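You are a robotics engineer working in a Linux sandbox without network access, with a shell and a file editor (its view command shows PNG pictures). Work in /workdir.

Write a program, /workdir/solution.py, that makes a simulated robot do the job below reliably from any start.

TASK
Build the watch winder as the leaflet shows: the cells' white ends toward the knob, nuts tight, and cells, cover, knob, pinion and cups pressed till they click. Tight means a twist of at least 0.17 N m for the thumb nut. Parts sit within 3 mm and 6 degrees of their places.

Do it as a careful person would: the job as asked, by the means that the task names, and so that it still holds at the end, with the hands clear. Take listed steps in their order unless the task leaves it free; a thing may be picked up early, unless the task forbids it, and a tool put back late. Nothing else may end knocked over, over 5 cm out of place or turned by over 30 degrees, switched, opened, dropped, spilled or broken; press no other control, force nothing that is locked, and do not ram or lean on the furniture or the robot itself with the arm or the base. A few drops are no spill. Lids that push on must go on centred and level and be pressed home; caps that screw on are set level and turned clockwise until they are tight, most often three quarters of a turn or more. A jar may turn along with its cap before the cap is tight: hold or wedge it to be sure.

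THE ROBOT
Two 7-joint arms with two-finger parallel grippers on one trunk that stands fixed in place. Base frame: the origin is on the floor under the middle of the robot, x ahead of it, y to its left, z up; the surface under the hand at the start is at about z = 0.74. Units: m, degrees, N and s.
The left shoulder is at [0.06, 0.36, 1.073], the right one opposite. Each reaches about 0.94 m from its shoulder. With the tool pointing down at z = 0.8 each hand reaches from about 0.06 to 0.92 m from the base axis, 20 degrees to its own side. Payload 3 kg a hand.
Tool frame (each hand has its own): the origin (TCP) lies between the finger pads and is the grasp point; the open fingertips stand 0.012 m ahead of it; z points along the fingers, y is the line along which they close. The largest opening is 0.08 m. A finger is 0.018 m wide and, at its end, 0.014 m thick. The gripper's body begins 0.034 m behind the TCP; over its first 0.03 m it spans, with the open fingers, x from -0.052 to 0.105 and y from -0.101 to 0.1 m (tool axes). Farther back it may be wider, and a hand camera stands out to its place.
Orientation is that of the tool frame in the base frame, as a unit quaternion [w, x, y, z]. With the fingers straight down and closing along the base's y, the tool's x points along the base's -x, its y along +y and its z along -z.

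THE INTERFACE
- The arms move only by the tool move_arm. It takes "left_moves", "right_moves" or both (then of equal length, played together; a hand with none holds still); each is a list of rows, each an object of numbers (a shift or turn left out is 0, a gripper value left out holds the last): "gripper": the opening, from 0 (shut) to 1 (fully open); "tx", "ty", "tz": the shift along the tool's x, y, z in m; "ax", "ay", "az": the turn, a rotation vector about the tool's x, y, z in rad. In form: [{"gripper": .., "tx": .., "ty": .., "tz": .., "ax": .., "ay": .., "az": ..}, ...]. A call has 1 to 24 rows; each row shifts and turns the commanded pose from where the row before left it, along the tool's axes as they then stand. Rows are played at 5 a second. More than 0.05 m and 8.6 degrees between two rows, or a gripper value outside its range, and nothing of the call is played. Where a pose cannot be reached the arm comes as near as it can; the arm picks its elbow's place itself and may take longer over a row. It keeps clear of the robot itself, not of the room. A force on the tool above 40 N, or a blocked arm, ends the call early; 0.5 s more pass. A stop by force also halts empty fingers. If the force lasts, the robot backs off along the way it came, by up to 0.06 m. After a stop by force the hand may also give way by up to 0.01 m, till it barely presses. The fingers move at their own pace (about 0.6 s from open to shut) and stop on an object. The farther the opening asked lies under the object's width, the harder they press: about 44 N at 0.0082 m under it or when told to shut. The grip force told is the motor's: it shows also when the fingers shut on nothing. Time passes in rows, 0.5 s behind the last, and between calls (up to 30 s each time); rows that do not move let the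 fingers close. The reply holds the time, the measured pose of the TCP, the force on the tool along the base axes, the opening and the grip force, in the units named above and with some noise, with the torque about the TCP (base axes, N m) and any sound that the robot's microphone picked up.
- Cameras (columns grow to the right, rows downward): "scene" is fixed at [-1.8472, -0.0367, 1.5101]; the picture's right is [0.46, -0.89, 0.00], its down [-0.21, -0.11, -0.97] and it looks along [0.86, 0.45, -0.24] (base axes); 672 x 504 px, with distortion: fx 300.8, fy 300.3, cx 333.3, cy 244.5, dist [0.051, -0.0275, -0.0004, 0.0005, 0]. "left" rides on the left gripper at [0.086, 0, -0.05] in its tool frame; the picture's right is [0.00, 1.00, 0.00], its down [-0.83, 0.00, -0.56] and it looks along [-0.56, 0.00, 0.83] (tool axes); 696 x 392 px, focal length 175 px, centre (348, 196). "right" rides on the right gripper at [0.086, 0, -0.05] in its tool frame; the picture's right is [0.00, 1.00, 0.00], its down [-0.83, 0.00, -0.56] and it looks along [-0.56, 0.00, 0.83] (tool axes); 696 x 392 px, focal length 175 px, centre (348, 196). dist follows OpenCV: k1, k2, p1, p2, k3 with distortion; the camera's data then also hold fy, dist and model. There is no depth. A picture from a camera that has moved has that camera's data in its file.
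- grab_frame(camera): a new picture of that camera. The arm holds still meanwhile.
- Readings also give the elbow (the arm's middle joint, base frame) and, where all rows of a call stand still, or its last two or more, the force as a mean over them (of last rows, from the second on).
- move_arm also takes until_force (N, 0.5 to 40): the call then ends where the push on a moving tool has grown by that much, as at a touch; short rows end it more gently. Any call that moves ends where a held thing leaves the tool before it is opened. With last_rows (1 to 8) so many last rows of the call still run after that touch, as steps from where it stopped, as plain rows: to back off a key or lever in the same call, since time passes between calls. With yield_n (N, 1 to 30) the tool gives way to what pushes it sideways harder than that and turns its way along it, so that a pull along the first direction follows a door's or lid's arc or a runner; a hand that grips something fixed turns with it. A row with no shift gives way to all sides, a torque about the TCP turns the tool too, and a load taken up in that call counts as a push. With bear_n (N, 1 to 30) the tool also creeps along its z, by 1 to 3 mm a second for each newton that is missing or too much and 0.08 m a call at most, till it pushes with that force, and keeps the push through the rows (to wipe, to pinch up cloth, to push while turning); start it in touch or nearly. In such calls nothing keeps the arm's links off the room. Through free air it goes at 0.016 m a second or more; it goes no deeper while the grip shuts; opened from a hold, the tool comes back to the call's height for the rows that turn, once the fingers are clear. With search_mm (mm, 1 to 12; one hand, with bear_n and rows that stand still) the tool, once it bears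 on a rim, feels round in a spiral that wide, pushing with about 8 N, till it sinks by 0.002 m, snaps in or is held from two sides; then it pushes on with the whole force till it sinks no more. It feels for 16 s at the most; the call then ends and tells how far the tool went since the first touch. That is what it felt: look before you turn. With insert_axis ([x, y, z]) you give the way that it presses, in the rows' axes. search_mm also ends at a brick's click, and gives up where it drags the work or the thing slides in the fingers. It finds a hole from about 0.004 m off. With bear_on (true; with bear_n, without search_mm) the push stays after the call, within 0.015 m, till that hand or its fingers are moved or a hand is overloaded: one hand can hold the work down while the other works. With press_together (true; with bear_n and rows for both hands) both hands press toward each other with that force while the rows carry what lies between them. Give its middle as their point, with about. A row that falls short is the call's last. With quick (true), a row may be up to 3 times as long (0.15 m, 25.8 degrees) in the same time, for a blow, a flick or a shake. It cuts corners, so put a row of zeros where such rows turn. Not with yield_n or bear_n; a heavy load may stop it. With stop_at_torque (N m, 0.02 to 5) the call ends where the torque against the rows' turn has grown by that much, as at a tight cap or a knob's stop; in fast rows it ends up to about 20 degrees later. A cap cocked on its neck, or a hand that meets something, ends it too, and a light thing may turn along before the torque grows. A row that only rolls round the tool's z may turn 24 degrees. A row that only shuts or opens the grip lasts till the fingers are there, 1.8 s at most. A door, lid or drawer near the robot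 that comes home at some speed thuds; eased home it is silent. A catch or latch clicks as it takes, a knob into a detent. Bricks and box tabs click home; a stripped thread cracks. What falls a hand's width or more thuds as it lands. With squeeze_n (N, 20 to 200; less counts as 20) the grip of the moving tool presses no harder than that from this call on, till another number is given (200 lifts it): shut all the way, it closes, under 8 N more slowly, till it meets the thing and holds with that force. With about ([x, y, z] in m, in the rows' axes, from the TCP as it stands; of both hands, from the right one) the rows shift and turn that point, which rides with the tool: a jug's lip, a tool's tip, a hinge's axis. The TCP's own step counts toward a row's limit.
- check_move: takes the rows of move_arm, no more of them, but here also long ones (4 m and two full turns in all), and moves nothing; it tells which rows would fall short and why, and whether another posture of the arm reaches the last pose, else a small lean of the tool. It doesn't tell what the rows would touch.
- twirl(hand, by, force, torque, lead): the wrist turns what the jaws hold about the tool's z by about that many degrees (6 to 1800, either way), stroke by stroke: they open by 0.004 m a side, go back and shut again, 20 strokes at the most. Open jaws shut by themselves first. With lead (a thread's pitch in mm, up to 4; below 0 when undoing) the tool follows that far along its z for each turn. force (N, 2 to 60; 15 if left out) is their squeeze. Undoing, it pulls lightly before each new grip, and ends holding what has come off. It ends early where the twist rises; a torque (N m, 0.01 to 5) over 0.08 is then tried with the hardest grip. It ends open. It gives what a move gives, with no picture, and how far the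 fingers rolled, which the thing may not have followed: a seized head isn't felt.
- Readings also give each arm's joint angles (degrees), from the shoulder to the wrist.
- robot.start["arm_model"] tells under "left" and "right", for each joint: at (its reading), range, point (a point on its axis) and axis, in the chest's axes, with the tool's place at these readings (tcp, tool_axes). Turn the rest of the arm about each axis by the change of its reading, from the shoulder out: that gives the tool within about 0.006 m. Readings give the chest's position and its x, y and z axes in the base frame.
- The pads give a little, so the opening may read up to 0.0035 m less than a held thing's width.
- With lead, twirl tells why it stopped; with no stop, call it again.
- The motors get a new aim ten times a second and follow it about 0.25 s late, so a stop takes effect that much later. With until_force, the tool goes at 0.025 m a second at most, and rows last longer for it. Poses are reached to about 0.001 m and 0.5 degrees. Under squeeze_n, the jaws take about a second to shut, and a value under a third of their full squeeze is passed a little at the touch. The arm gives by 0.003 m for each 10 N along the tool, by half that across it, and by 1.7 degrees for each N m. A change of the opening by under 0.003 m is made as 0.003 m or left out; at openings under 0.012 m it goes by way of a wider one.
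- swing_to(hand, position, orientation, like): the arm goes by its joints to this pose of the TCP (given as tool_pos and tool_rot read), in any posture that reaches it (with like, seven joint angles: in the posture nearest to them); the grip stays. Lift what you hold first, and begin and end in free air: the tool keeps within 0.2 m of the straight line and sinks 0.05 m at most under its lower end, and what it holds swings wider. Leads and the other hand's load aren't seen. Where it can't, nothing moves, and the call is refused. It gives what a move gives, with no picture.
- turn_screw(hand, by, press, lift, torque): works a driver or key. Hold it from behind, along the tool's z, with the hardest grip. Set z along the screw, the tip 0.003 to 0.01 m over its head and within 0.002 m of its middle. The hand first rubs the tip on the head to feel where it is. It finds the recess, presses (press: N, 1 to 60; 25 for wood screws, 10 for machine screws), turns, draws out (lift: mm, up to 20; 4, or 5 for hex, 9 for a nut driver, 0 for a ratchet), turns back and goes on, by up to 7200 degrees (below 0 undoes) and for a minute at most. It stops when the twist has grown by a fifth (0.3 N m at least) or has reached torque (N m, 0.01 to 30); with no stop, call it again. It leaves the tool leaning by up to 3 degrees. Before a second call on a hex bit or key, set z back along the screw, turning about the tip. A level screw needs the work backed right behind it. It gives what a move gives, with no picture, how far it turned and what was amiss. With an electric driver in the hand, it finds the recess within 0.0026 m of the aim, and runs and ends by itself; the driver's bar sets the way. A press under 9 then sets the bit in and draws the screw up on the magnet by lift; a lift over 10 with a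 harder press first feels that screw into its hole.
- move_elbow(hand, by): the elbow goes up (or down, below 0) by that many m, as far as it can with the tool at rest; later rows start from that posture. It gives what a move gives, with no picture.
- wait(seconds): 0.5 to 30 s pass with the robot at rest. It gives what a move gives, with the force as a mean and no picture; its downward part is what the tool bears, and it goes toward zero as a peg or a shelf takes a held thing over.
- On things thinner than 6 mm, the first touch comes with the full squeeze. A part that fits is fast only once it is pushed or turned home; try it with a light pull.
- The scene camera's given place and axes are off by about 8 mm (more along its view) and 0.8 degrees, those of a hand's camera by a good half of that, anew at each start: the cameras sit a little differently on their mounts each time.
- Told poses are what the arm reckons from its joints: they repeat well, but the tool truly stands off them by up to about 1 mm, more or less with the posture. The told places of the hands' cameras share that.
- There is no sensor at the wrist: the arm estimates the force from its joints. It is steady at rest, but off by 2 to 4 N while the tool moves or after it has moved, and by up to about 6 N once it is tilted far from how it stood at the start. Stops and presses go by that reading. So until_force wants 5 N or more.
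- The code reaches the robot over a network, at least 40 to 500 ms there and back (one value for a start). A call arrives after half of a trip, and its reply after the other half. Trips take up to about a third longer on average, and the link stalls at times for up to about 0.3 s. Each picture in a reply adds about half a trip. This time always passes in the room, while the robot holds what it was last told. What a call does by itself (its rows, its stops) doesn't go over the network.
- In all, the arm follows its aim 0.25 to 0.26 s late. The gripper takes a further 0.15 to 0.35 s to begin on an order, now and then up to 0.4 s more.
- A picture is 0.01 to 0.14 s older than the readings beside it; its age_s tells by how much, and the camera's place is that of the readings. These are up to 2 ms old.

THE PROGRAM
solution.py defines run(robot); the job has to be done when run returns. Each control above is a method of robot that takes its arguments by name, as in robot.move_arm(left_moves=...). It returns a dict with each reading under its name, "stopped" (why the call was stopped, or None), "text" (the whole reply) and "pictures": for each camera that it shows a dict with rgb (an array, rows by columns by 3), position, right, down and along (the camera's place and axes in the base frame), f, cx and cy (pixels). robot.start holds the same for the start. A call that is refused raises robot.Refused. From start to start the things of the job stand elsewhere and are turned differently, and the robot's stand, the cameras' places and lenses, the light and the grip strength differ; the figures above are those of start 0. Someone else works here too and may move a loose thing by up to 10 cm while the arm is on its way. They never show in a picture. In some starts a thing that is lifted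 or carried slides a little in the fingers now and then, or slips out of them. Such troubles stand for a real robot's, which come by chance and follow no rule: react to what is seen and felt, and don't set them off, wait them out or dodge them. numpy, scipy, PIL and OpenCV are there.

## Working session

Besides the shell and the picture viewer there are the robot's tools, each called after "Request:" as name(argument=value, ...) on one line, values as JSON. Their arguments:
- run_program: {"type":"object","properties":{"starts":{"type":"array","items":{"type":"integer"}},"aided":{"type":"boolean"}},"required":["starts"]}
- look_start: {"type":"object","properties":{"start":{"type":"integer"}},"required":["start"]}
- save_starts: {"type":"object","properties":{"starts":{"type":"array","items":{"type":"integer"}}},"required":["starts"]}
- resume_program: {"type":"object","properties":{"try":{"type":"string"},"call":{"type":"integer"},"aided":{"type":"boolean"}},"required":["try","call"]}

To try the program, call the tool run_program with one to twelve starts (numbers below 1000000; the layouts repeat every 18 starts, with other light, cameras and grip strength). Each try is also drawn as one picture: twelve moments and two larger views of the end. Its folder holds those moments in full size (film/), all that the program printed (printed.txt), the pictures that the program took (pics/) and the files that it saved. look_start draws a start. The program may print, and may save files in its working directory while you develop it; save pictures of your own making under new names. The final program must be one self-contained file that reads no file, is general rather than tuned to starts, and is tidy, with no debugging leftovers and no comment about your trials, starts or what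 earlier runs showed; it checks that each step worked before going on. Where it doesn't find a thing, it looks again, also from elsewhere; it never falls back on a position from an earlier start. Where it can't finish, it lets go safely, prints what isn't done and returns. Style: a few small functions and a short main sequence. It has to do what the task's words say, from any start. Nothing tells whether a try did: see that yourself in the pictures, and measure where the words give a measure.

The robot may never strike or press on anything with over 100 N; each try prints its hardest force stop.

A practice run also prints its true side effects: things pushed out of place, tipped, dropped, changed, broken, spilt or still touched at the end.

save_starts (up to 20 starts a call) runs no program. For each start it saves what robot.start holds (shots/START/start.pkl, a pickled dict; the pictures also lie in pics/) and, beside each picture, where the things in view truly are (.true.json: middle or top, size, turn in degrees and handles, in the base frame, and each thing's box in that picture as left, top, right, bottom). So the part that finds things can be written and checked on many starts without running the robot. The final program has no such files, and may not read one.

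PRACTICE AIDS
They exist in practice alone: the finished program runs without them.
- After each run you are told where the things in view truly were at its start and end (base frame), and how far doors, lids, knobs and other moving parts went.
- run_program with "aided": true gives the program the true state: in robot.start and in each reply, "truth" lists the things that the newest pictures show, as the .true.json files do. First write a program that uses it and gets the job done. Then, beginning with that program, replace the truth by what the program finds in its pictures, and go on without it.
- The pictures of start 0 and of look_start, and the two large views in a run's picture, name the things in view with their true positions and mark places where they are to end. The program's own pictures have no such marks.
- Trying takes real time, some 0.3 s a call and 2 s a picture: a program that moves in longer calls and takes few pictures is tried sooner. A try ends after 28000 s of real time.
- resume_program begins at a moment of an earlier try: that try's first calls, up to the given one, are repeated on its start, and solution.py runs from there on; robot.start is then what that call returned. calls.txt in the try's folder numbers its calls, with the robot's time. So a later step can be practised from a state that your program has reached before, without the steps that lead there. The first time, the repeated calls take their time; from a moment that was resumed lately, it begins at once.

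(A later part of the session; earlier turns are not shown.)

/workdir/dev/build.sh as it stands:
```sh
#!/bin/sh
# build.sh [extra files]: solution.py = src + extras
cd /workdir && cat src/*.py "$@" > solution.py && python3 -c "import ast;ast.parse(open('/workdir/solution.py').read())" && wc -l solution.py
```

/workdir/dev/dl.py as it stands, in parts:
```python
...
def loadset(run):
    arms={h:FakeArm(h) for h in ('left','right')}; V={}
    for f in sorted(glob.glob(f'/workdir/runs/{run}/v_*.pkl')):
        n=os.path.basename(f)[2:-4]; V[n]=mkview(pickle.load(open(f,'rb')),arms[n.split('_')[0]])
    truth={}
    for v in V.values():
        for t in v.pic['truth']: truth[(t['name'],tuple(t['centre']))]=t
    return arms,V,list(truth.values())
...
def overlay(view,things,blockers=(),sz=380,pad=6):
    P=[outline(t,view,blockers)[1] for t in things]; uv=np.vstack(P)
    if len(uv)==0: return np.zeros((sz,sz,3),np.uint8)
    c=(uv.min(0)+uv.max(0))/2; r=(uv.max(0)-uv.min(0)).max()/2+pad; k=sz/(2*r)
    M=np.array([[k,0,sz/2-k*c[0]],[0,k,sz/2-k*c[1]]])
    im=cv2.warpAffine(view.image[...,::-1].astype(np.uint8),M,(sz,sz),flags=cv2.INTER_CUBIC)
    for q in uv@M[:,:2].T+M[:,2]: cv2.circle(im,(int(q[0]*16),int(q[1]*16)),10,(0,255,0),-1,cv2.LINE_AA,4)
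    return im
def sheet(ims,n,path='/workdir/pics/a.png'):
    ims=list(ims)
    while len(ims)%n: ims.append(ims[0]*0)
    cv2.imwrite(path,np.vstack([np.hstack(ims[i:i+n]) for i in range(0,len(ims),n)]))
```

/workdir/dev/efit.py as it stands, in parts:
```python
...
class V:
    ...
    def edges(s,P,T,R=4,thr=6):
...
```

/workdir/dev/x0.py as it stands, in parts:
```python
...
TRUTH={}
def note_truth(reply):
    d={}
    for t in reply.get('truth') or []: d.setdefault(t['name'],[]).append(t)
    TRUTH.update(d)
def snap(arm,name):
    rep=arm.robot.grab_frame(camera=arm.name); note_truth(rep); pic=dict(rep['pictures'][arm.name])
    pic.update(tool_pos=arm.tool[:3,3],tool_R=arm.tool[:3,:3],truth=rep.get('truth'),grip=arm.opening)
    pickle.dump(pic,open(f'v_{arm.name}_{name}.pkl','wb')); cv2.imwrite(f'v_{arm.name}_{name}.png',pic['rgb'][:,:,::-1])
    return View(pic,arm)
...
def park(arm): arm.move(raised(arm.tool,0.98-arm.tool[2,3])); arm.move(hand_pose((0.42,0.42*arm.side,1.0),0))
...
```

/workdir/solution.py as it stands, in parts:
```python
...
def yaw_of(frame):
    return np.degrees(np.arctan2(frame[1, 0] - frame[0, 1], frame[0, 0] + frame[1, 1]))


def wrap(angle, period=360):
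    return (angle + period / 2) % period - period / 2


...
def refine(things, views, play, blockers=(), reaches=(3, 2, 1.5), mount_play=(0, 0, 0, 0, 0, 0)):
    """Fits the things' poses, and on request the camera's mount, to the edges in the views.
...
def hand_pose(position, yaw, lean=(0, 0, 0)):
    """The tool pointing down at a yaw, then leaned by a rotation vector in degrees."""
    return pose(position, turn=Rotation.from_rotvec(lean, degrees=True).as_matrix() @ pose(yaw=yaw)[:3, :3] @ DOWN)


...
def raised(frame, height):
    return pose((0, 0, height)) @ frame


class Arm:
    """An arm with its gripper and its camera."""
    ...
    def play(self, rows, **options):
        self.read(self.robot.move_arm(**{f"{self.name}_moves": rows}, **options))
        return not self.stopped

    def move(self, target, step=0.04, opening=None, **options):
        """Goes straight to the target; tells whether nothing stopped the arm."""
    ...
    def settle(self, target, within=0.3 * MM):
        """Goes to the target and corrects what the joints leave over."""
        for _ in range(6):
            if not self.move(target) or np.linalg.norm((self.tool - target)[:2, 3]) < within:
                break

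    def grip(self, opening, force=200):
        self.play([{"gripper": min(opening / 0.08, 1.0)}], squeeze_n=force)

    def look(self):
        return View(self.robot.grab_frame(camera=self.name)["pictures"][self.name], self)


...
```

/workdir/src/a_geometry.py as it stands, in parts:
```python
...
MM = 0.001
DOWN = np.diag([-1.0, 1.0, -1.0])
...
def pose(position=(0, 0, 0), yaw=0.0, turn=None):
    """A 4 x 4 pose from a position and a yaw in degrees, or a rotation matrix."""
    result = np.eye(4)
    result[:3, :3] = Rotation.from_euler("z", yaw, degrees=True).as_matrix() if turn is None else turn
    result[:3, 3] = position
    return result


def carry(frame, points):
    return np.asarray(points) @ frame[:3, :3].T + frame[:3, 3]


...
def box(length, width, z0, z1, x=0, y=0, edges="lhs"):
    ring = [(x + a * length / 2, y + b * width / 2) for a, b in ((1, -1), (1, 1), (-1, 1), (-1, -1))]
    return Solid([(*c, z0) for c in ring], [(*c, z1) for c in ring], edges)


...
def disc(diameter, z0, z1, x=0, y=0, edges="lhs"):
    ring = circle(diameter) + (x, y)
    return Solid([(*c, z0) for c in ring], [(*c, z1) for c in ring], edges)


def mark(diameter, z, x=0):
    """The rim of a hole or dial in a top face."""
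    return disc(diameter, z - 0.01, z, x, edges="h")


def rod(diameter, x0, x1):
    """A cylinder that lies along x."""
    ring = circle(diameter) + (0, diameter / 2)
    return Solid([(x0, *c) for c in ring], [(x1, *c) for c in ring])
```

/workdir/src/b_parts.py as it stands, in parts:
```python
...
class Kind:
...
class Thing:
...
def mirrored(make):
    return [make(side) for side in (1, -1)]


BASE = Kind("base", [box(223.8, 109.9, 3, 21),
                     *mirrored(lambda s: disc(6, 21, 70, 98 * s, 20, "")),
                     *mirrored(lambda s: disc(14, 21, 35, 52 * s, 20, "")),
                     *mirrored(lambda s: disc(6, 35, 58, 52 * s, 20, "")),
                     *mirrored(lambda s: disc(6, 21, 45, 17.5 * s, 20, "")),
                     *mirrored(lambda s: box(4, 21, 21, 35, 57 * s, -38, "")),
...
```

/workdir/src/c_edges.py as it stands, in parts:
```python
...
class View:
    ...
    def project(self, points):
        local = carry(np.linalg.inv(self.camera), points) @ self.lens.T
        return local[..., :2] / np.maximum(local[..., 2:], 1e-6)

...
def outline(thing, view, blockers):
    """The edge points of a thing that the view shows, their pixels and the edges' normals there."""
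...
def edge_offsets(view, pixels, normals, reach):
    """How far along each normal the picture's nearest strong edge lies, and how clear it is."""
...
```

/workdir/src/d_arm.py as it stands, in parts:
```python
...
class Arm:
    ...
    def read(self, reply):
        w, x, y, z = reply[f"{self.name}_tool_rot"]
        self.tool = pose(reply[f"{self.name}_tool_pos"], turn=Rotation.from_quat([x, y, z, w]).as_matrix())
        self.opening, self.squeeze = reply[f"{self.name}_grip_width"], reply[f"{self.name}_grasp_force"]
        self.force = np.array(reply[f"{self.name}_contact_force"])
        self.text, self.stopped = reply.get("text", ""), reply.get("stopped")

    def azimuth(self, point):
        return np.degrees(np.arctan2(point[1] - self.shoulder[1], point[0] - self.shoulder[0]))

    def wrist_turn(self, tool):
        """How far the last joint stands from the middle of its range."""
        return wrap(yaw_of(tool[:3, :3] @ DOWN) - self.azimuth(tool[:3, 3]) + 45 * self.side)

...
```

Request:
run_program(starts=[16], aided=true)

```text
start 16: the program ran to its end; ended at 142 s after 94 calls; force stops 0; side effects: none; picture: runs/009_start16/film.png
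truly, at the start (base frame, m): winder base middle [0.51, -0.115, 0.775], turned 92.0 degrees; motor middle [0.608, 0.137, 0.759], turned -22.0 degrees; large gear middle [0.631, 0.353, 0.756], turned -141.0 degrees; spacer middle [0.493, 0.48, 0.754], turned 82.0 degrees; large gear middle [0.625, 0.239, 0.756], turned 171.0 degrees; brass bridge middle [0.374, -0.053, 0.757], turned -74.0 degrees; gold watch middle [0.586, -0.299, 0.758], turned 24.0 degrees; silver watch middle [0.636, -0.096, 0.758], turned -66.0 degrees; cell middle [0.474, 0.386, 0.747], turned -32.0 degrees; cell middle [0.462, 0.166, 0.747], turned 34.0 degrees; cell cover middle [0.506, 0.286, 0.75], turned -97.0 degrees; watch cup middle [0.44, -0.439, 0.754], turned 83.0 degrees; thumb nut middle [0.53, -0.418, 0.747], turned 136.0 degrees; speed knob middle [0.686, -0.361, 0.748], turned -25.0 degrees; leaflet middle [0.805, -0.032, 0.873], turned -93.0 degrees; bridge rest middle [0.374, -0.053, 0.747], turned -74.0 degrees
truly, at the end (base frame, m): winder base middle [0.51, -0.115, 0.775], turned 92.0 degrees; motor middle [0.608, 0.137, 0.759], turned -22.0 degrees; small gear middle [0.329, 0.206, 0.747], turned -76.0 degrees; large gear middle [0.631, 0.353, 0.756], turned -141.0 degrees; large gear middle [0.625, 0.239, 0.756], turned 171.0 degrees; spacer middle [0.335, 0.278, 0.754], turned 110.0 degrees; brass bridge middle [0.374, -0.053, 0.757], turned -74.0 degrees; gold watch middle [0.586, -0.299, 0.758], turned 24.0 degrees; silver watch middle [0.636, -0.096, 0.758], turned -66.0 degrees; cell middle [0.474, 0.386, 0.747], turned -32.0 degrees; cell middle [0.462, 0.166, 0.747], turned 34.0 degrees; cell cover middle [0.506, 0.286, 0.75], turned -97.0 degrees; red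 pinion middle [0.406, 0.387, 0.747], turned 59.0 degrees; thumb nut middle [0.334, -0.234, 0.747], turned -1.0 degrees; watch cup middle [0.44, -0.439, 0.754], turned 83.0 degrees; thumb nut middle [0.53, -0.418, 0.747], turned 136.0 degrees
right cal 0.9513304388813716 [ 509.81 -114.63  740.4 ] 91.40520308125309 [[0.999963, 0.004404, 0.007426, 5.7e-05], [-0.004443, 0.999977, 0.005147, -0.000505], [-0.007403, -0.00518, 0.999959, 0.002964], [0.0, 0.0, 0.0, 1.0]]
left cal 0.8618473018233607 [ 510.05 -114.67  740.16] 91.49416979432898 [[0.999966, 0.00726, -0.003943, -0.000714], [-0.00728, 0.999961, -0.005055, -0.00242], [0.003907, 0.005084, 0.999979, -0.00359], [0.0, 0.0, 0.0, 1.0]]
small gear [0.33 0.21 0.75] -76.0
red pinion [0.41 0.39 0.75] 59.0
spacer [0.49 0.48 0.75] 82.0
motor [0.61 0.14 0.76] -22.0
large gear [0.63 0.35 0.76] -141.0
cell [0.47 0.39 0.75] -32.0
cell cover [0.51 0.29 0.75] -97.0
```

```bash
cd /workdir/dev && cat > m2.py <<'EOF'
from dl import *
arms,V,truth=loadset('009_start16')
MR=np.array([[0.999963, 0.004404, 0.007426, 5.7e-05], [-0.004443, 0.999977, 0.005147, -0.000505], [-0.007403, -0.00518, 0.999959, 0.002964], [0.0, 0.0, 0.0, 1.0]])
ML=np.array([[0.999966, 0.00726, -0.003943, -0.000714], [-0.00728, 0.999961, -0.005055, -0.00242], [0.003907, 0.005084, 0.999979, -0.00359], [0.0, 0.0, 0.0, 1.0]])
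arms['left'].mount=ML; arms['right'].mount=MR
def zoom(v,p,r,sz=220):
    c=v.project(np.array(p)); k=sz/(2*r); M=np.array([[k,0,sz/2-k*c[0]],[0,k,sz/2-k*c[1]]])
    return cv2.warpAffine(v.image[...,::-1].astype(np.uint8),M,(sz,sz),flags=cv2.INTER_CUBIC)
P={'small_gear':(0.329,0.206,0.747,22),'red_pinion':(0.406,0.387,0.747,22),'spacer':(0.493,0.48,0.754,28),'motor':(0.608,0.137,0.759,38),'large_gear':(0.631,0.353,0.756,42),'cell':(0.474,0.386,0.747,42),'cell_cover':(0.506,0.286,0.75,100)}
if __name__=='__main__':
    sheet([zoom(V[f'left_{n}_{k}'],p[:3],p[3]) for k in range(3) for n,p in P.items()],7)
EOF
python3 m2.py
```

```text
(no output)
```

View /workdir/pics/a.png

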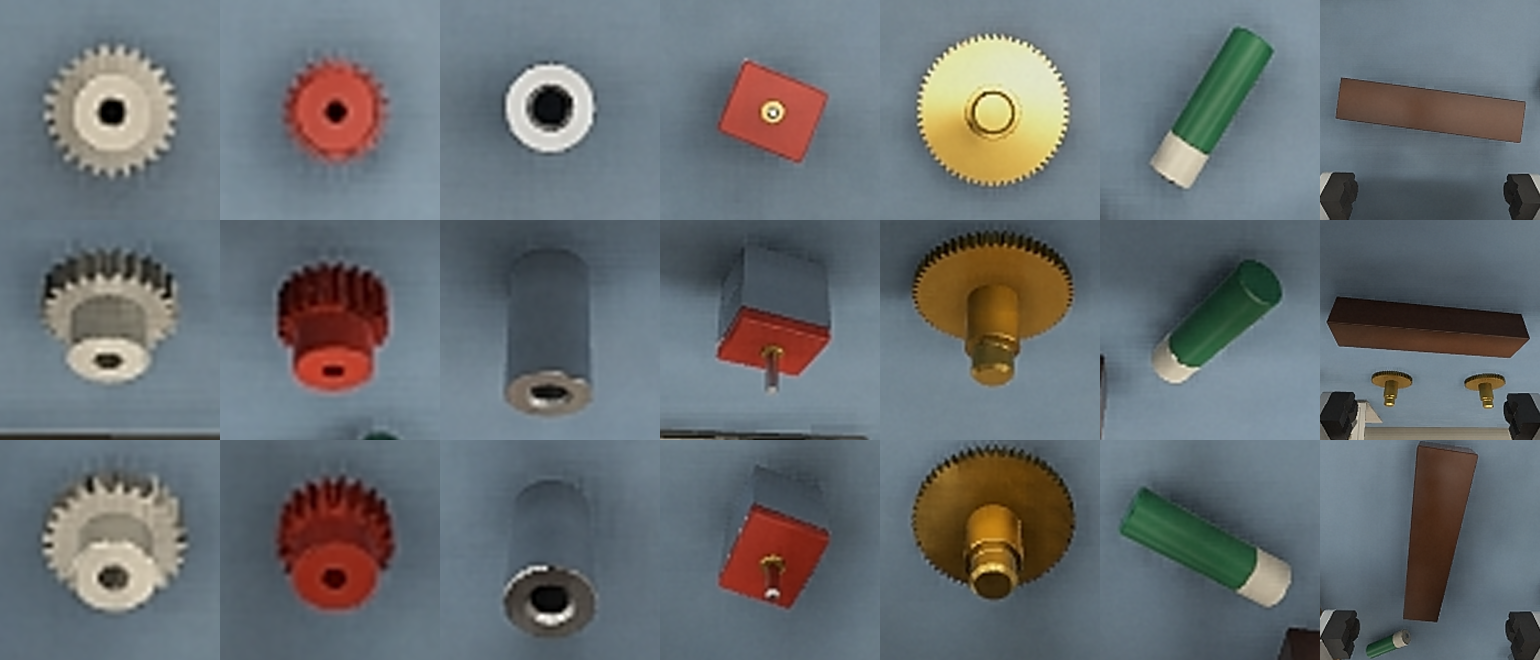

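```bash
cd /workdir/dev && cat > fd.py <<'EOF'
from m2 import *
import m2
def fitdims(make,dims,xyyaw,vs,z=0.7402,freeyaw=False,Rs=(4,2.5,1.5,1.5),blockers=()):
    q=np.array([*xyyaw,*dims],float); q[:2]*=1000
    def th(q): return Thing(Kind('k',make(*q[3:])),pose([q[0]*MM,q[1]*MM,z],q[2]))
    for R in Rs:
        t=th(q); A=[];O=[];W=[]; Pw=carry(t.pose,t.kind.edges[:,:3]); alts=[]
        for i in range(len(q)):
            for h in (0.003,-0.003):
                qq=q.copy(); qq[i]+=h; t2=th(qq)
                if len(t2.kind.edges)==len(Pw): break
            alts.append((carry(t2.pose,t2.kind.edges[:,:3]),h))
        for v in vs:
            p,px,n=outline(t,v,blockers)
            if not len(p): continue
            idx=np.linalg.norm(p[:,None]-Pw,axis=2).argmin(1); o,c=edge_offsets(v,px,n,R)
            A.append(np.array([((v.project(a[idx])-px)*n).sum(1)/h for a,h in alts]).T);O.append(o);W.append(c)
        A,O,W=np.vstack(A),np.concatenate(O),np.concatenate(W); d=np.zeros(len(q)); pri=np.ones(len(q))*0.3; pri[2]=0.01 if freeyaw else 1e4
        for _ in range(8):
            w=W/(1+((A@d-O)/(0.25*R))**2); d=np.linalg.solve(A.T@(A*w[:,None])+np.diag(pri),A.T@(w*O))
        q+=d
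    print(np.round(q,1),'agree',np.round(np.mean(W*(abs(A@d-O)<0.8)),2))
    return th(q)
if __name__=='__main__':
    ims=[]
    for n,make,dims,yaw,fy in [
     ('small_gear',lambda d,h,d2,h2,d3:[disc(d,0,h),disc(d2,h,h2,edges='hs'),mark(d3,h2)],[19,6,10,13,4],0,0),
     ('red_pinion',lambda d,h,d2,h2,d3:[disc(d,0,h),disc(d2,h,h2,edges='hs'),mark(d3,h2)],[15,8,11,14,3],0,0),
     ('spacer',lambda d,h,d3:[disc(d,0,h),mark(d3,h)],[16,29,8],0,0),
     ('motor',lambda a,b,h0,h,d,h2:[box(a,b,0,h0,edges='s'),box(a,b,h0,h),disc(d,h,h2,edges='hs')],[20,24,25,28,3,38],-22,1),
     ('large_gear',lambda d,h,d2,h2,d3,h3:[disc(d,0,h),disc(d2,h,h2),disc(d3,h2,h3,edges='hs')],[47,5,14,24,10,32],0,0),
     ('cell',lambda d,a,b,c:[rod(d,-a,b),rod(d,b,c)],[14,25,14,24],-32,1),
     ('cell_cover',lambda a,b,h:[box(a,b,0,h)],[125,28,21],-97,1)]:
        vs=[V[f'left_{n}_{k}'] for k in range(3)]; print(n,end=' ')
        t=fitdims(make,dims,(*P[n][:2],yaw),vs,freeyaw=fy); ims.append([overlay(v,[t],sz=220) for v in vs])
    vs=[V[f'right_bridge_{k}'] for k in range(3)]
    t=fitdims(lambda a,b,z0,z1,x1,d1,x2,d2,wa,wb:[box(a,b,z0,z1),*mirrored(lambda s:mark(d1,z1,x1*s)),*mirrored(lambda s:mark(d2,z1,x2*s)),box(wa,wb,z1-.01,z1,edges='h')],[216,32,14,20,98,7,52,18,60,20],(0.374,-0.053,-74),vs,freeyaw=1)
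    sheet([r[k] for k in range(3) for r in ims],7)
    sheet([overlay(v,[t],sz=510) for v in vs],3,'/workdir/pics/b.png')
    cv2.imwrite('/workdir/pics/a.png',np.vstack([cv2.imread('/workdir/pics/a.png')[:,:1530],cv2.imread('/workdir/pics/b.png')]))
EOF
python3 fd.py
```

```text
small_gear [329.1 205.7  -0.   20.    4.2  11.9  12.3   3.9] agree 0.8
red_pinion Traceback (most recent call last):
  File "/workdir/dev/fd.py", line 35, in <module>
    t=fitdims(make,dims,(*P[n][:2],yaw),vs,freeyaw=fy); ims.append([overlay(v,[t],sz=220) for v in vs])
  File "/workdir/dev/fd.py", line 17, in fitdims
    A.append(np.array([((v.project(a[idx])-px)*n).sum(1)/h for a,h in alts]).T);O.append(o);W.append(c)
                                   ~^^^^^
IndexError: index 240 is out of bounds for axis 0 with size 240
```

View /workdir/pics/a.png

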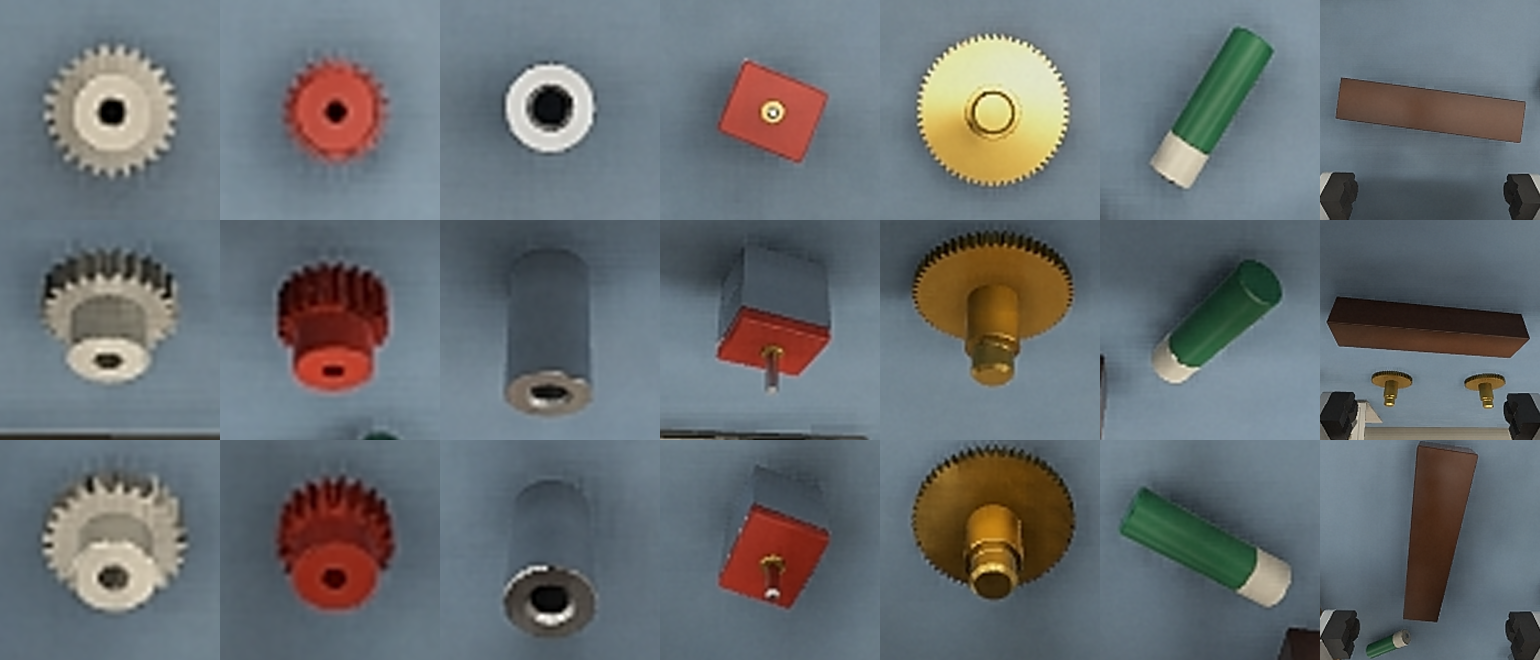

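```bash
cd /workdir/dev && sed -i 's/q=np.array(\[\*xyyaw,\*dims\],float); q\[:2\]\*=1000/q=np.array([*xyyaw,*dims],float); q[:2]*=1000; q[3:]+=np.random.RandomState(0).rand(len(dims))*0.1/' fd.py && python3 fd.py
```

```text
small_gear [329.1 205.7  -0.   20.    4.2  11.9  12.3   3.9] agree 0.8
red_pinion [406.6 387.4   0.   16.4   7.1  11.9  13.7   3. ] agree 0.83
spacer [492.5 479.7   0.   15.9  28.5   7.7] agree 0.71
motor [608.4 137.6 -21.9  20.1  24.   24.3  24.4   3.1  36.5] agree 0.77
large_gear [631.6 353.5   0.   48.6   4.2  15.3  22.5   9.4  31.3] agree 0.8
cell [473.1 386.2 -31.6  13.5  24.3  12.4  24. ] agree 0.89
cell_cover [505.8 286.1 -97.6 124.8  28.3  19.5] agree 0.92
[374.1 -53.3 -74.1 215.8  31.7  13.6  19.2  98.1   7.4  52.1  17.7  60.4  18.4] agree 0.98
```

View /workdir/pics/a.png

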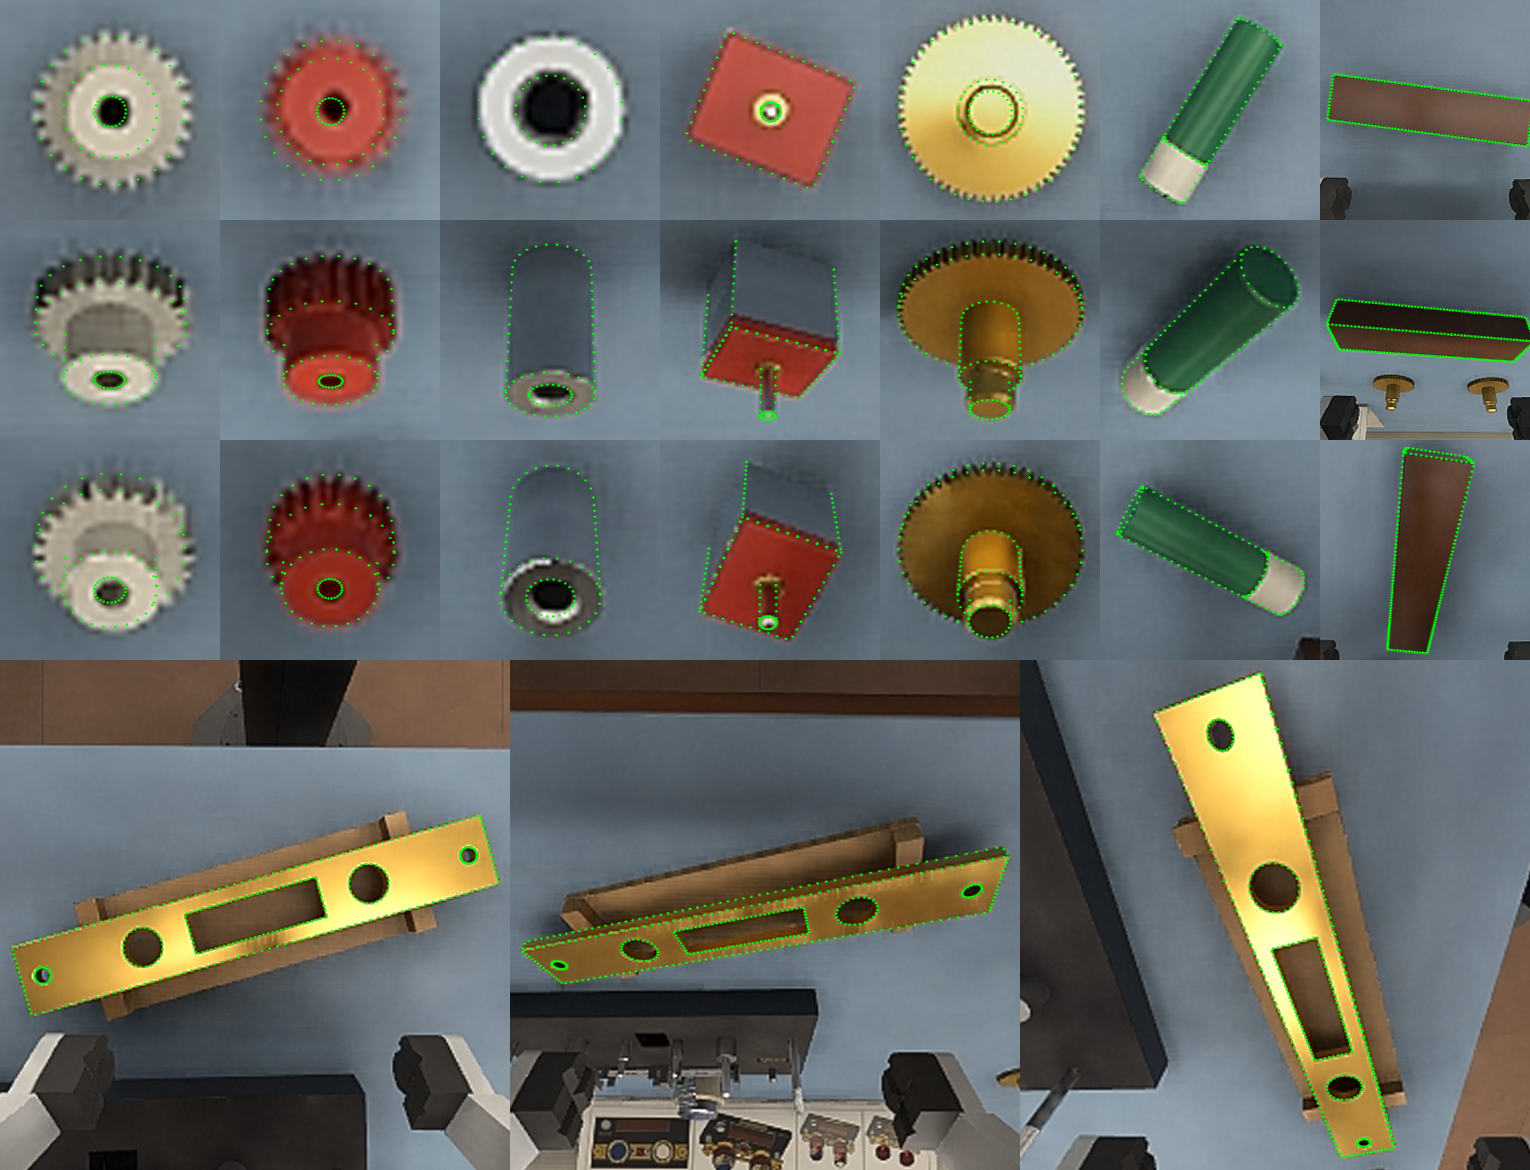

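```bash
cd /workdir
cat >> src/b_parts.py <<'EOF'
CELL = Kind("cell", [rod(13.7, -24.5, 12.5), rod(13.7, 12.5, 24.3)])
COVER = Kind("cover", [box(124.8, 28.3, 0, 20.3)])
KNOB = Kind("knob", [disc(24, 0, 12), disc(22, 12, 16, edges="h")])
MOTOR = Kind("motor", [box(20, 24, 0, 23, edges=""), box(20, 24, 23, 25, edges="h"), disc(3, 25, 38, edges="")])
PINION = Kind("pinion", [disc(16.4, 0, 8), disc(12, 8, 14, edges="hs"), mark(3, 14)])
SMALL_GEAR = Kind("small gear", [disc(20, 0, 5), disc(12, 5, 13, edges="hs"), mark(4, 13)])
LARGE_GEAR = Kind("large gear", [disc(48.6, 0, 5), disc(15.3, 5, 23, edges="s"), disc(9.6, 23, 32, edges="hs")])
SPACER = Kind("spacer", [disc(16, 0, 29), mark(7.7, 29)])
BRIDGE = Kind("bridge", [box(215.8, 31.7, 0, 6), box(60.4, 18.4, 5.99, 6, edges="h"),
                         *mirrored(lambda s: mark(7.4, 6, 98 * s)), *mirrored(lambda s: mark(17.7, 6, 52 * s))])
NUT = Kind("thumb nut", [disc(23.8, 4, 13), disc(12, 0, 4, edges=""), mark(6.2, 13)])
CUP = Kind("cup", [disc(57.8, 2, 27), mark(53, 27)])
WATCH = Kind("watch", [disc(51.7, 0, 23), disc(44, 23, 26, edges=""), disc(38, 26, 37, edges="h"), mark(34.4, 37)])
EOF
cat >> dev/x0.py <<'EOF'
MR=np.array([[0.999963, 0.004404, 0.007426, 5.7e-05], [-0.004443, 0.999977, 0.005147, -0.000505], [-0.007403, -0.00518, 0.999959, 0.002964], [0.0, 0.0, 0.0, 1.0]])
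ML=np.array([[0.999966, 0.00726, -0.003943, -0.000714], [-0.00728, 0.999961, -0.005055, -0.00242], [0.003907, 0.005084, 0.999979, -0.00359], [0.0, 0.0, 0.0, 1.0]])
def pstr(T): return np.r_[T[:3,3]*1000,Rotation.from_matrix(T[:3,:3]).as_euler('xyz',degrees=True)]
import re
def extra(arm):
    return ' | '.join(l for l in arm.text.split('\n') if not re.match(r'(left|right|clock|chest)',l))[:330]
def say(arm,what,ref):
    d=np.linalg.inv(ref)@arm.tool
    print(f'  {what}: d',(arm.tool[:3,3]-ref[:3,3])*1000,'F',arm.force.round(0),'w %.1f'%(arm.opening*1000),arm.stopped,extra(arm))
N=[0]
def pick(arm,kind,p,yaw,h,w,force=200,name=None):
    t=Thing(kind,p.copy()); c=t.pose[:3,3]; g=hand_pose(c+[0,0,h*MM],yaw)
    arm.move(raised(arm.tool,max(0,0.86-arm.tool[2,3])))
    top=hand_pose((*c[:2],0.86),yaw); arm.move(top@pose((-0.086,0,0)),opening=0.08)
    arm.move(hand_pose((*c[:2],0.82),yaw)@pose((-0.086,0,0))); v1=arm.look()
    arm.move(hand_pose((*c[:2],0.82),yaw)); v2=arm.look()
    a=refine([t],[v1,v2],(2,2,1,0.01,0.01,2 if kind in(CELL,COVER,MOTOR,BRIDGE) else 0.01))
    print(kind.name,'fit',round(a,2),pstr(np.linalg.inv(p)@t.pose))
    t.pose[2,3]=p[2,3]
    if kind in(CELL,COVER,MOTOR,BRIDGE): yaw+=wrap(yaw_of(t.pose)-yaw_of(p))
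    g=hand_pose(t.pose[:3,3]+[0,0,h*MM],yaw)
    arm.move(raised(g,0.03),opening=(w+10)*MM); arm.move(raised(g,0.004),step=0.01,until_force=8); arm.settle(g)
    arm.grip(0,force); say(arm,'grip',g)
    held=np.linalg.inv(arm.tool)@t.pose; held[1,3]=0
    if kind in(CELL,COVER,MOTOR,BRIDGE): held[:3,:3]=np.round(held[:3,:3])
    arm.move(raised(arm.tool,0.02),step=0.01); arm.move(raised(arm.tool,0.86-arm.tool[2,3]))
    return held
def place(arm,base,kind,held,xyz,yaw,entry,press,w,off=(0,0)):
    """yaw: tool yaw relative to base"""
    def goal():
        g=hand_pose((0,0,0),yaw_of(base.pose)+yaw); g[:3,3]=carry(base.pose,(np.array(xyz)+[*off,0])*MM)-g[:3,:3]@held[:3,3]; return g
    g=goal(); arm.move(raised(g,0.86-g[2,3])); arm.move(raised(g,(entry+12)*MM)); N[0]+=1
    v=snap(arm,f'{N[0]}_over'); old=base.pose.copy(); a=refine([base],[v],(2,2,0.3,0.01,0.01,1),[Thing(kind,arm.tool@held)])
    t=Thing(kind,arm.tool@held); b=refine([t],[v],(1,1,0.3,0.3,0.3,1))
    print('  base',round(a,2),pstr(np.linalg.inv(old)@base.pose),'inhand',round(b,2),pstr(np.linalg.inv(arm.tool@held)@t.pose))
    g=goal(); arm.settle(raised(g,(entry+3)*MM)); say(arm,'above',g)
    arm.move(raised(g,-0.004),step=0.002,until_force=6); say(arm,'touch',g)
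    return g
def press(arm,g,n,rows=6,**kw):
    arm.play([{}]*rows,bear_n=n,**kw); say(arm,f'bear{n}{kw}',g)
def release(arm,g,w):
    arm.grip((w+6)*MM); say(arm,'open',g); arm.move(raised(arm.tool,0.03),step=0.01); N[0]+=1; snap(arm,f'{N[0]}_done')
def tell(name,base):
    for t in TRUTH.get(name,[]):
        q=carry(np.linalg.inv(base.pose),[*t['centre'][:2],t['foot_top_z'][0]])*1000
        if abs(q[:2]).max()<130: print('  TRUE',name,q[:2].round(1),[round(z*1000-740) for z in t['foot_top_z']],'yaw',round(wrap(t['yaw']-yaw_of(base.pose))),'tilt',t['tilt'])
def setup(robot):
    L,R=Arm(robot,'left',1),Arm(robot,'right',-1); note_truth(robot.start); L.mount,R.mount=ML,MR
    return L,R,Thing(BASE,pose((0.5099,-0.11465,0.7402),91.45))
EOF
cat > dev/x2.py <<'EOF'
def run(robot):
    L,R,base=setup(robot); park(R); park(L)
    held=pick(L,CELL,pose((0.474,0.386,0.74),-32),-32-90-90,13,14)
    g=place(L,base,CELL,held,(29,-38,22),-180,12,0,14); press(L,g,15); press(L,g,28); release(L,g,14); tell('cell',base)
    held=pick(L,CELL,pose((0.462,0.166,0.74),34),34-180,13,14)
    g=place(L,base,CELL,held,(-29,-38,22),-180,12,0,14); press(L,g,28); release(L,g,14); tell('cell',base)
    print(L.text)
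EOF
dev/build.sh dev/x0.py dev/x2.py
```

```text
446 solution.py
```

Request:
run_program(starts=[16], aided=true)

```text
start 16: the program ran to its end; ended at 72 s after 65 calls; force stops 0; side effects: none; picture: runs/010_start16/film.png
truly, at the start (base frame, m): winder base middle [0.51, -0.115, 0.775], turned 92.0 degrees; motor middle [0.608, 0.137, 0.759], turned -22.0 degrees; large gear middle [0.631, 0.353, 0.756], turned -141.0 degrees; spacer middle [0.493, 0.48, 0.754], turned 82.0 degrees; large gear middle [0.625, 0.239, 0.756], turned 171.0 degrees; brass bridge middle [0.374, -0.053, 0.757], turned -74.0 degrees; gold watch middle [0.586, -0.299, 0.758], turned 24.0 degrees; silver watch middle [0.636, -0.096, 0.758], turned -66.0 degrees; cell middle [0.474, 0.386, 0.747], turned -32.0 degrees; cell middle [0.462, 0.166, 0.747], turned 34.0 degrees; cell cover middle [0.506, 0.286, 0.75], turned -97.0 degrees; watch cup middle [0.44, -0.439, 0.754], turned 83.0 degrees; thumb nut middle [0.53, -0.418, 0.747], turned 136.0 degrees; speed knob middle [0.686, -0.361, 0.748], turned -25.0 degrees; leaflet middle [0.805, -0.032, 0.873], turned -93.0 degrees; bridge rest middle [0.374, -0.053, 0.747], turned -74.0 degrees
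truly, at the end (base frame, m): winder base middle [0.51, -0.114, 0.775], turned 92.0 degrees; motor middle [0.608, 0.137, 0.759], turned -22.0 degrees; brass bridge middle [0.374, -0.053, 0.757], turned -74.0 degrees; gold watch middle [0.586, -0.299, 0.758], turned 24.0 degrees; silver watch middle [0.636, -0.096, 0.758], turned -66.0 degrees; cell middle [0.547, -0.084, 0.777], turned 91.0 degrees; cell middle [0.515, -0.088, 0.769], turned 85.0 degrees; cell cover middle [0.506, 0.286, 0.75], turned -97.0 degrees; thumb nut middle [0.334, -0.234, 0.747], turned -1.0 degrees; watch cup middle [0.44, -0.439, 0.754], turned 83.0 degrees; thumb nut middle [0.53, -0.418, 0.747], turned 136.0 degrees; watch cup middle [0.31, -0.307, 0.754], turned 48.0 degrees; speed knob middle [0.686, -0.361, 0.748], turned -25.0 degrees; bridge rest middle [0.374, -0.053, 0.747], turned -74.0 degrees; leaflet middle [0.805, -0.032, 0.873], turned -93.0 degrees; cell rest middle [0.39, 0.195, 0.746], turned -90.0 degrees
cell fit 0.91 [-0.4  -0.24  0.66 -0.   -0.    0.29]
  grip: d [ 0.27 -0.21 -0.2 ] F [ 1.  0. -1.] w 13.0 None 
  base 0.61 [-0.   -1.25  0.32  0.   -0.   -0.21] inhand 0.71 [-1.28 -0.21  0.31  0.   -0.04 -0.19]
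  above: d [-1.    2.86 24.78] F [ 0.  0. -0.] w 13.0 None 
  touch: d [-0.7   3.46 16.08] F [ 0. -1. -0.] w 13.0 None 
  bear15{}: d [-0.4   2.96 10.48] F [ 2. -3.  7.] w 12.7 None 
  bear28{}: d [-0.4   2.56  6.08] F [ 1. -3.  7.] w 13.0 None 
  open: d [-0.4   2.46  6.08] F [ 0. -1.  1.] w 20.0 None 
  TRUE cell [ 29.8 -36.5] [25, 49] yaw 0 tilt 11
cell fit 0.94 [ 1.03 -0.76  0.64  0.   -0.    0.59]
  grip: d [ 0.32 -0.05  0.2 ] F [0. 1. 1.] w 13.0 None 
  base 0.99 [ 1.29 -0.32  0.31  0.    0.    0.61] inhand 0.66 [-1.17 -0.11  0.24  0.   -0.14  0.02]
  above: d [-10.75  55.04  77.17] F [-0.  1. -0.] w 13.0 None 
  touch: d [-9.35 53.64 68.17] F [ 0. -0. -1.] w 13.0 None 
  bear28{}: d [-9.75 53.34 32.27] F [-0.  0. -0.] w 13.0 None 
  open: d [-9.75 53.54 32.27] F [ 0.  0. -2.] w 20.0 None 
  TRUE cell [ 28.2 -36.5] [25, 49] yaw -1 tilt 11
  TRUE cell [25.2 -4.4] [21, 37] yaw -7 tilt 169
clock: 72.4
left_tool_pos: [0.5409, -0.0873, 0.8385]
left_tool_rot: [0.005, 0.741, 0.672, -0.006]
left_contact_force: [0.9, 0.3, -1.6]
left_ft_torque: [-0.15, 0.06, 0.06]
left_grip_width: 0.02
left_grasp_force: 0.1
left_joint angles: [163.7, -96.4, -88.7, 97.3, -96.0, 91.2, -14.7]
left_elbow: [0.385, 0.3689, 1.0389]
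right_tool_pos: [0.4196, -0.4199, 0.9999]
right_tool_rot: [0.0, 0.001, 1.0, 0.0]
right_contact_force: [-1.1, 1.1, 0.6]
right_ft_torque: [-0.13, -0.22, 0.17]
right_grip_width: 0.0801
right_grasp_force: 0.1
right_joint angles: [-3.5, -27.1, -6.1, 157.2, -3.6, 49.9, -6.6]
right_elbow: [-0.011, -0.3639, 1.3919]
left joints allow a turn about the tool's z of: [190.0, -130.0]
chest position: [-0.0, -0.0001, 1.0729]
chest axes: [[1.0, 0.0, 0.0], [0.0, 1.0, 0.0], [0.0, 0.0, 1.0]]
```

```bash
cd /workdir
cat >> dev/x0.py <<'EOF'
def choose(arm,base,p,xyz,opts=(0,180),rel=None):
    """returns pick yaw, place yaw rel. base"""
    best=None
    for d in opts:
        py=yaw_of(p)+d if rel is None else arm.azimuth(p[:3,3])-45*arm.side
        c=max(abs(arm.wrist_turn(hand_pose(p[:3,3],py))),abs(arm.wrist_turn(hand_pose(carry(base.pose,np.array(xyz)*MM),yaw_of(base.pose)+d))))
        if best is None or c<best[0]: best=(c,py,d)
    return best[1:]
def do(arm,base,kind,p,h,w,xyz,entry,opts=(0,180),force=200,off=(0,0)):
    py,d=choose(arm,base,p,xyz,opts,None if kind in(CELL,COVER,MOTOR,BRIDGE,WATCH) else 1)
    held=pick(arm,kind,p,py,h,w,force)
    return place(arm,base,kind,held,xyz,d,entry,0,w,off)
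EOF
cat > dev/x2.py <<'EOF'
def run(robot):
    L,R,base=setup(robot); park(R); park(L)
    g=do(L,base,CELL,pose((0.474,0.386,0.74),-32),13,14,(29,-38,22),12); press(L,g,15,12); press(L,g,28,12); release(L,g,14); tell('cell',base)
    g=do(L,base,CELL,pose((0.462,0.166,0.74),34),13,14,(-29,-38,22),12); press(L,g,28,20); release(L,g,14); tell('cell',base)
    g=do(L,base,COVER,pose((0.506,0.286,0.74),-97),20,28,(0,-38,21),15); press(L,g,10,12); press(L,g,28,20); release(L,g,28); tell('cell cover',base)
    print(L.text)
EOF
dev/build.sh dev/x0.py dev/x2.py
```

```text
457 solution.py
```

Request:
run_program(starts=[16], aided=true)

```text
start 16: the program ran to its end; ended at 111 s after 92 calls; force stops 0; side effects: none; picture: runs/011_start16/film.png
truly, at the start (base frame, m): winder base middle [0.51, -0.115, 0.775], turned 92.0 degrees; motor middle [0.608, 0.137, 0.759], turned -22.0 degrees; large gear middle [0.631, 0.353, 0.756], turned -141.0 degrees; spacer middle [0.493, 0.48, 0.754], turned 82.0 degrees; large gear middle [0.625, 0.239, 0.756], turned 171.0 degrees; brass bridge middle [0.374, -0.053, 0.757], turned -74.0 degrees; gold watch middle [0.586, -0.299, 0.758], turned 24.0 degrees; silver watch middle [0.636, -0.096, 0.758], turned -66.0 degrees; cell middle [0.474, 0.386, 0.747], turned -32.0 degrees; cell middle [0.462, 0.166, 0.747], turned 34.0 degrees; cell cover middle [0.506, 0.286, 0.75], turned -97.0 degrees; watch cup middle [0.44, -0.439, 0.754], turned 83.0 degrees; thumb nut middle [0.53, -0.418, 0.747], turned 136.0 degrees; speed knob middle [0.686, -0.361, 0.748], turned -25.0 degrees; leaflet middle [0.805, -0.032, 0.873], turned -93.0 degrees; bridge rest middle [0.374, -0.053, 0.747], turned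 -74.0 degrees
truly, at the end (base frame, m): winder base middle [0.51, -0.114, 0.775], turned 92.0 degrees; large gear middle [0.631, 0.353, 0.756], turned -141.0 degrees; brass bridge middle [0.374, -0.053, 0.757], turned -74.0 degrees; gold watch middle [0.586, -0.299, 0.758], turned 24.0 degrees; silver watch middle [0.636, -0.096, 0.758], turned -66.0 degrees; cell middle [0.516, -0.089, 0.769], turned 88.0 degrees; cell cover middle [0.549, -0.083, 0.786], turned 101.0 degrees; thumb nut middle [0.334, -0.234, 0.747], turned -1.0 degrees; watch cup middle [0.44, -0.439, 0.754], turned 83.0 degrees; thumb nut middle [0.53, -0.418, 0.747], turned 136.0 degrees; watch cup middle [0.31, -0.307, 0.754], turned 48.0 degrees; speed knob middle [0.686, -0.361, 0.748], turned -25.0 degrees; bridge rest middle [0.374, -0.053, 0.747], turned -74.0 degrees; leaflet middle [0.805, -0.032, 0.873], turned -93.0 degrees; cell rest middle [0.39, 0.195, 0.746], turned -90.0 degrees
cell fit 0.95 [-0.27 -0.15  0.5  -0.   -0.    0.13]
  grip: d [-0.09 -0.02 -0.2 ] F [0. 1. 1.] w 13.0 None 
  base 0.7 [-0.21 -1.46  0.37  0.   -0.   -0.17] inhand 0.76 [-0.71 -0.58  0.27  0.01 -0.1  -0.6 ]
  above: d [-0.21  3.7  25.63] F [0. 0. 1.] w 13.0 None 
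  touch: d [-0.71  4.6  14.53] F [ 1.  1. -1.] w 13.0 None 
  bear15{}: d [-0.91  3.7   9.73] F [ 2. -0.  8.] w 12.7 None 
  bear28{}: d [-0.41  3.8   5.73] F [ 0. -1. 10.] w 13.0 None 
  open: d [-0.41  3.8   5.73] F [ 0.  0. -0.] w 20.0 None 
  TRUE cell [ 31.  -36.3] [25, 48] yaw 1 tilt 11
cell fit 0.88 [ 1.16 -0.76  0.84  0.   -0.    0.46]
  grip: d [ 0.21 -0.12 -0.1 ] F [-0.  1.  0.] w 13.0 None 
  base 1.0 [ 1.61 -0.04  0.2   0.    0.    0.69] inhand 0.75 [-1.52 -0.13  0.38  0.   -0.06 -0.17]
  above: d [-10.45  55.66  77.73] F [-0. -0. -0.] w 12.7 None 
  touch: d [-10.05  54.66  67.93] F [-0.  0. -0.] w 12.7 None 
  bear28{}: d [-10.15  54.36  35.23] F [ 1.  1. -0.] w 12.7 None 
  open: d [-10.05  54.46  35.23] F [ 2.  1. -1.] w 19.8 None 
  TRUE cell [ 29.  -36.6] [25, 48] yaw 0 tilt 11
  TRUE cell [24.  -5.5] [22, 37] yaw -4 tilt 93
cover fit 0.95 [-0.69  0.04  0.15 -0.    0.   -0.53]
  grip: d [-0.22  0.02  0.6 ] F [ 0.  1. -0.] w 27.6 None 
  base 0.99 [ 0.01 -0.02  0.19  0.    0.    0.02] inhand 0.79 [-0.33 -0.44 -0.15  0.01 -0.    0.28]
  above: d [-1.17 29.4  69.64] F [-0.  0.  0.] w 27.6 None 
  touch: d [ 3.53 30.4  49.74] F [-0.  1.  0.] w 27.6 None 
  bear10{}: d [ 2.83 30.8  17.34] F [-1.  1.  5.] w 27.6 None 
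  bear28{}: d [ 1.73 29.4  14.94] F [-5.  2. 14.] w 27.6 None 
  open: d [ 1.73 29.3  14.94] F [3. 1. 0.] w 34.6 None 
  TRUE cell cover [ 28.9 -38.6] [36, 57] yaw 9 tilt 0
clock: 110.4
left_tool_pos: [0.5532, -0.0806, 0.821]
left_tool_rot: [0.004, 0.631, 0.775, 0.0]
left_contact_force: [0.5, 0.6, -1.0]
left_ft_torque: [0.0, 0.05, 0.0]
left_grip_width: 0.0346
left_grasp_force: 0.0
left_joint angles: [163.8, -95.0, -91.7, 95.6, -95.4, 88.6, 1.2]
left_elbow: [0.385, 0.369, 1.0429]
right_tool_pos: [0.4197, -0.4202, 1.0002]
right_tool_rot: [0.0, 0.001, 1.0, 0.0]
right_contact_force: [-2.2, 1.1, -1.4]
right_ft_torque: [-0.02, -0.44, 0.12]
right_grip_width: 0.0801
right_grasp_force: 0.0
right_joint angles: [-3.5, -27.1, -6.2, 157.1, -3.7, 49.9, -6.6]
right_elbow: [-0.0111, -0.364, 1.3921]
left joints allow a turn about the tool's z of: [210.0, -110.0]
chest position: [-0.0, -0.0001, 1.0729]
chest axes: [[1.0, 0.0, 0.0], [0.0, 1.0, 0.0], [0.0, 0.0, 1.0]]
```

```bash
cd /workdir && cat >> dev/x0.py <<'EOF'
LOG=open('log.txt','w'); CALLS=[0]
_read=Arm.read
def read2(self,reply):
    _read(self,reply); self.joints=np.array(reply[f'{self.name}_joint angles']); self.elbow=np.array(reply[f'{self.name}_elbow'])
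    LOG.write(f"{reply['clock']:.1f} {self.name[0]} {(self.tool[:3,3]*1000).round(1)} yaw {yaw_of(self.tool[:3,:3]@DOWN):.1f} j {self.joints.round(0)} el {(self.elbow*1000).round(0)} F {self.force.round(0)} w {self.opening*1000:.1f} {self.stopped} {extra(self)}\n"); LOG.flush()
Arm.read=read2
EOF
cat > dev/x2.py <<'EOF'
def run(robot):
    L,R,base=setup(robot); park(R); park(L)
    for p,y in [((0.474,0.386,0.86),-32),((0.474,0.386,0.76),-32),((0.474,0.386,0.86),-32),((0.548,-0.085,0.86),-88),((0.548,-0.085,0.82),-88),((0.548,-0.143,0.82),-88),((0.548,-0.143,0.86),-88),((0.474,0.386,0.86),-32),((0.548,-0.143,0.86),0),((0.548,-0.143,0.82),0),((0.548,-0.25,0.86),0),((0.42,0.42,1.0),0)]:
        L.move(hand_pose(p,y)); LOG.write(f'   wanted {p} {y}\n')
    print(robot.check_move(left_moves=[dict(tx=-0.128,ty=-0.563,tz=0.18)])['text'])
    L.read(robot.move_elbow(hand='left',by=0.3))
    L.read(robot.swing_to(hand='left',position=[0.548,-0.143,0.84],orientation=[0,0,1,0],like=[45,40,0,100,0,45,45]))
    L.move(hand_pose((0.548,-0.143,0.82),-88))
    L.move(hand_pose((0.548,-0.2,0.84),-88))
    print(open('log.txt').read())
EOF
dev/build.sh dev/x0.py dev/x2.py
```

```text
467 solution.py
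```

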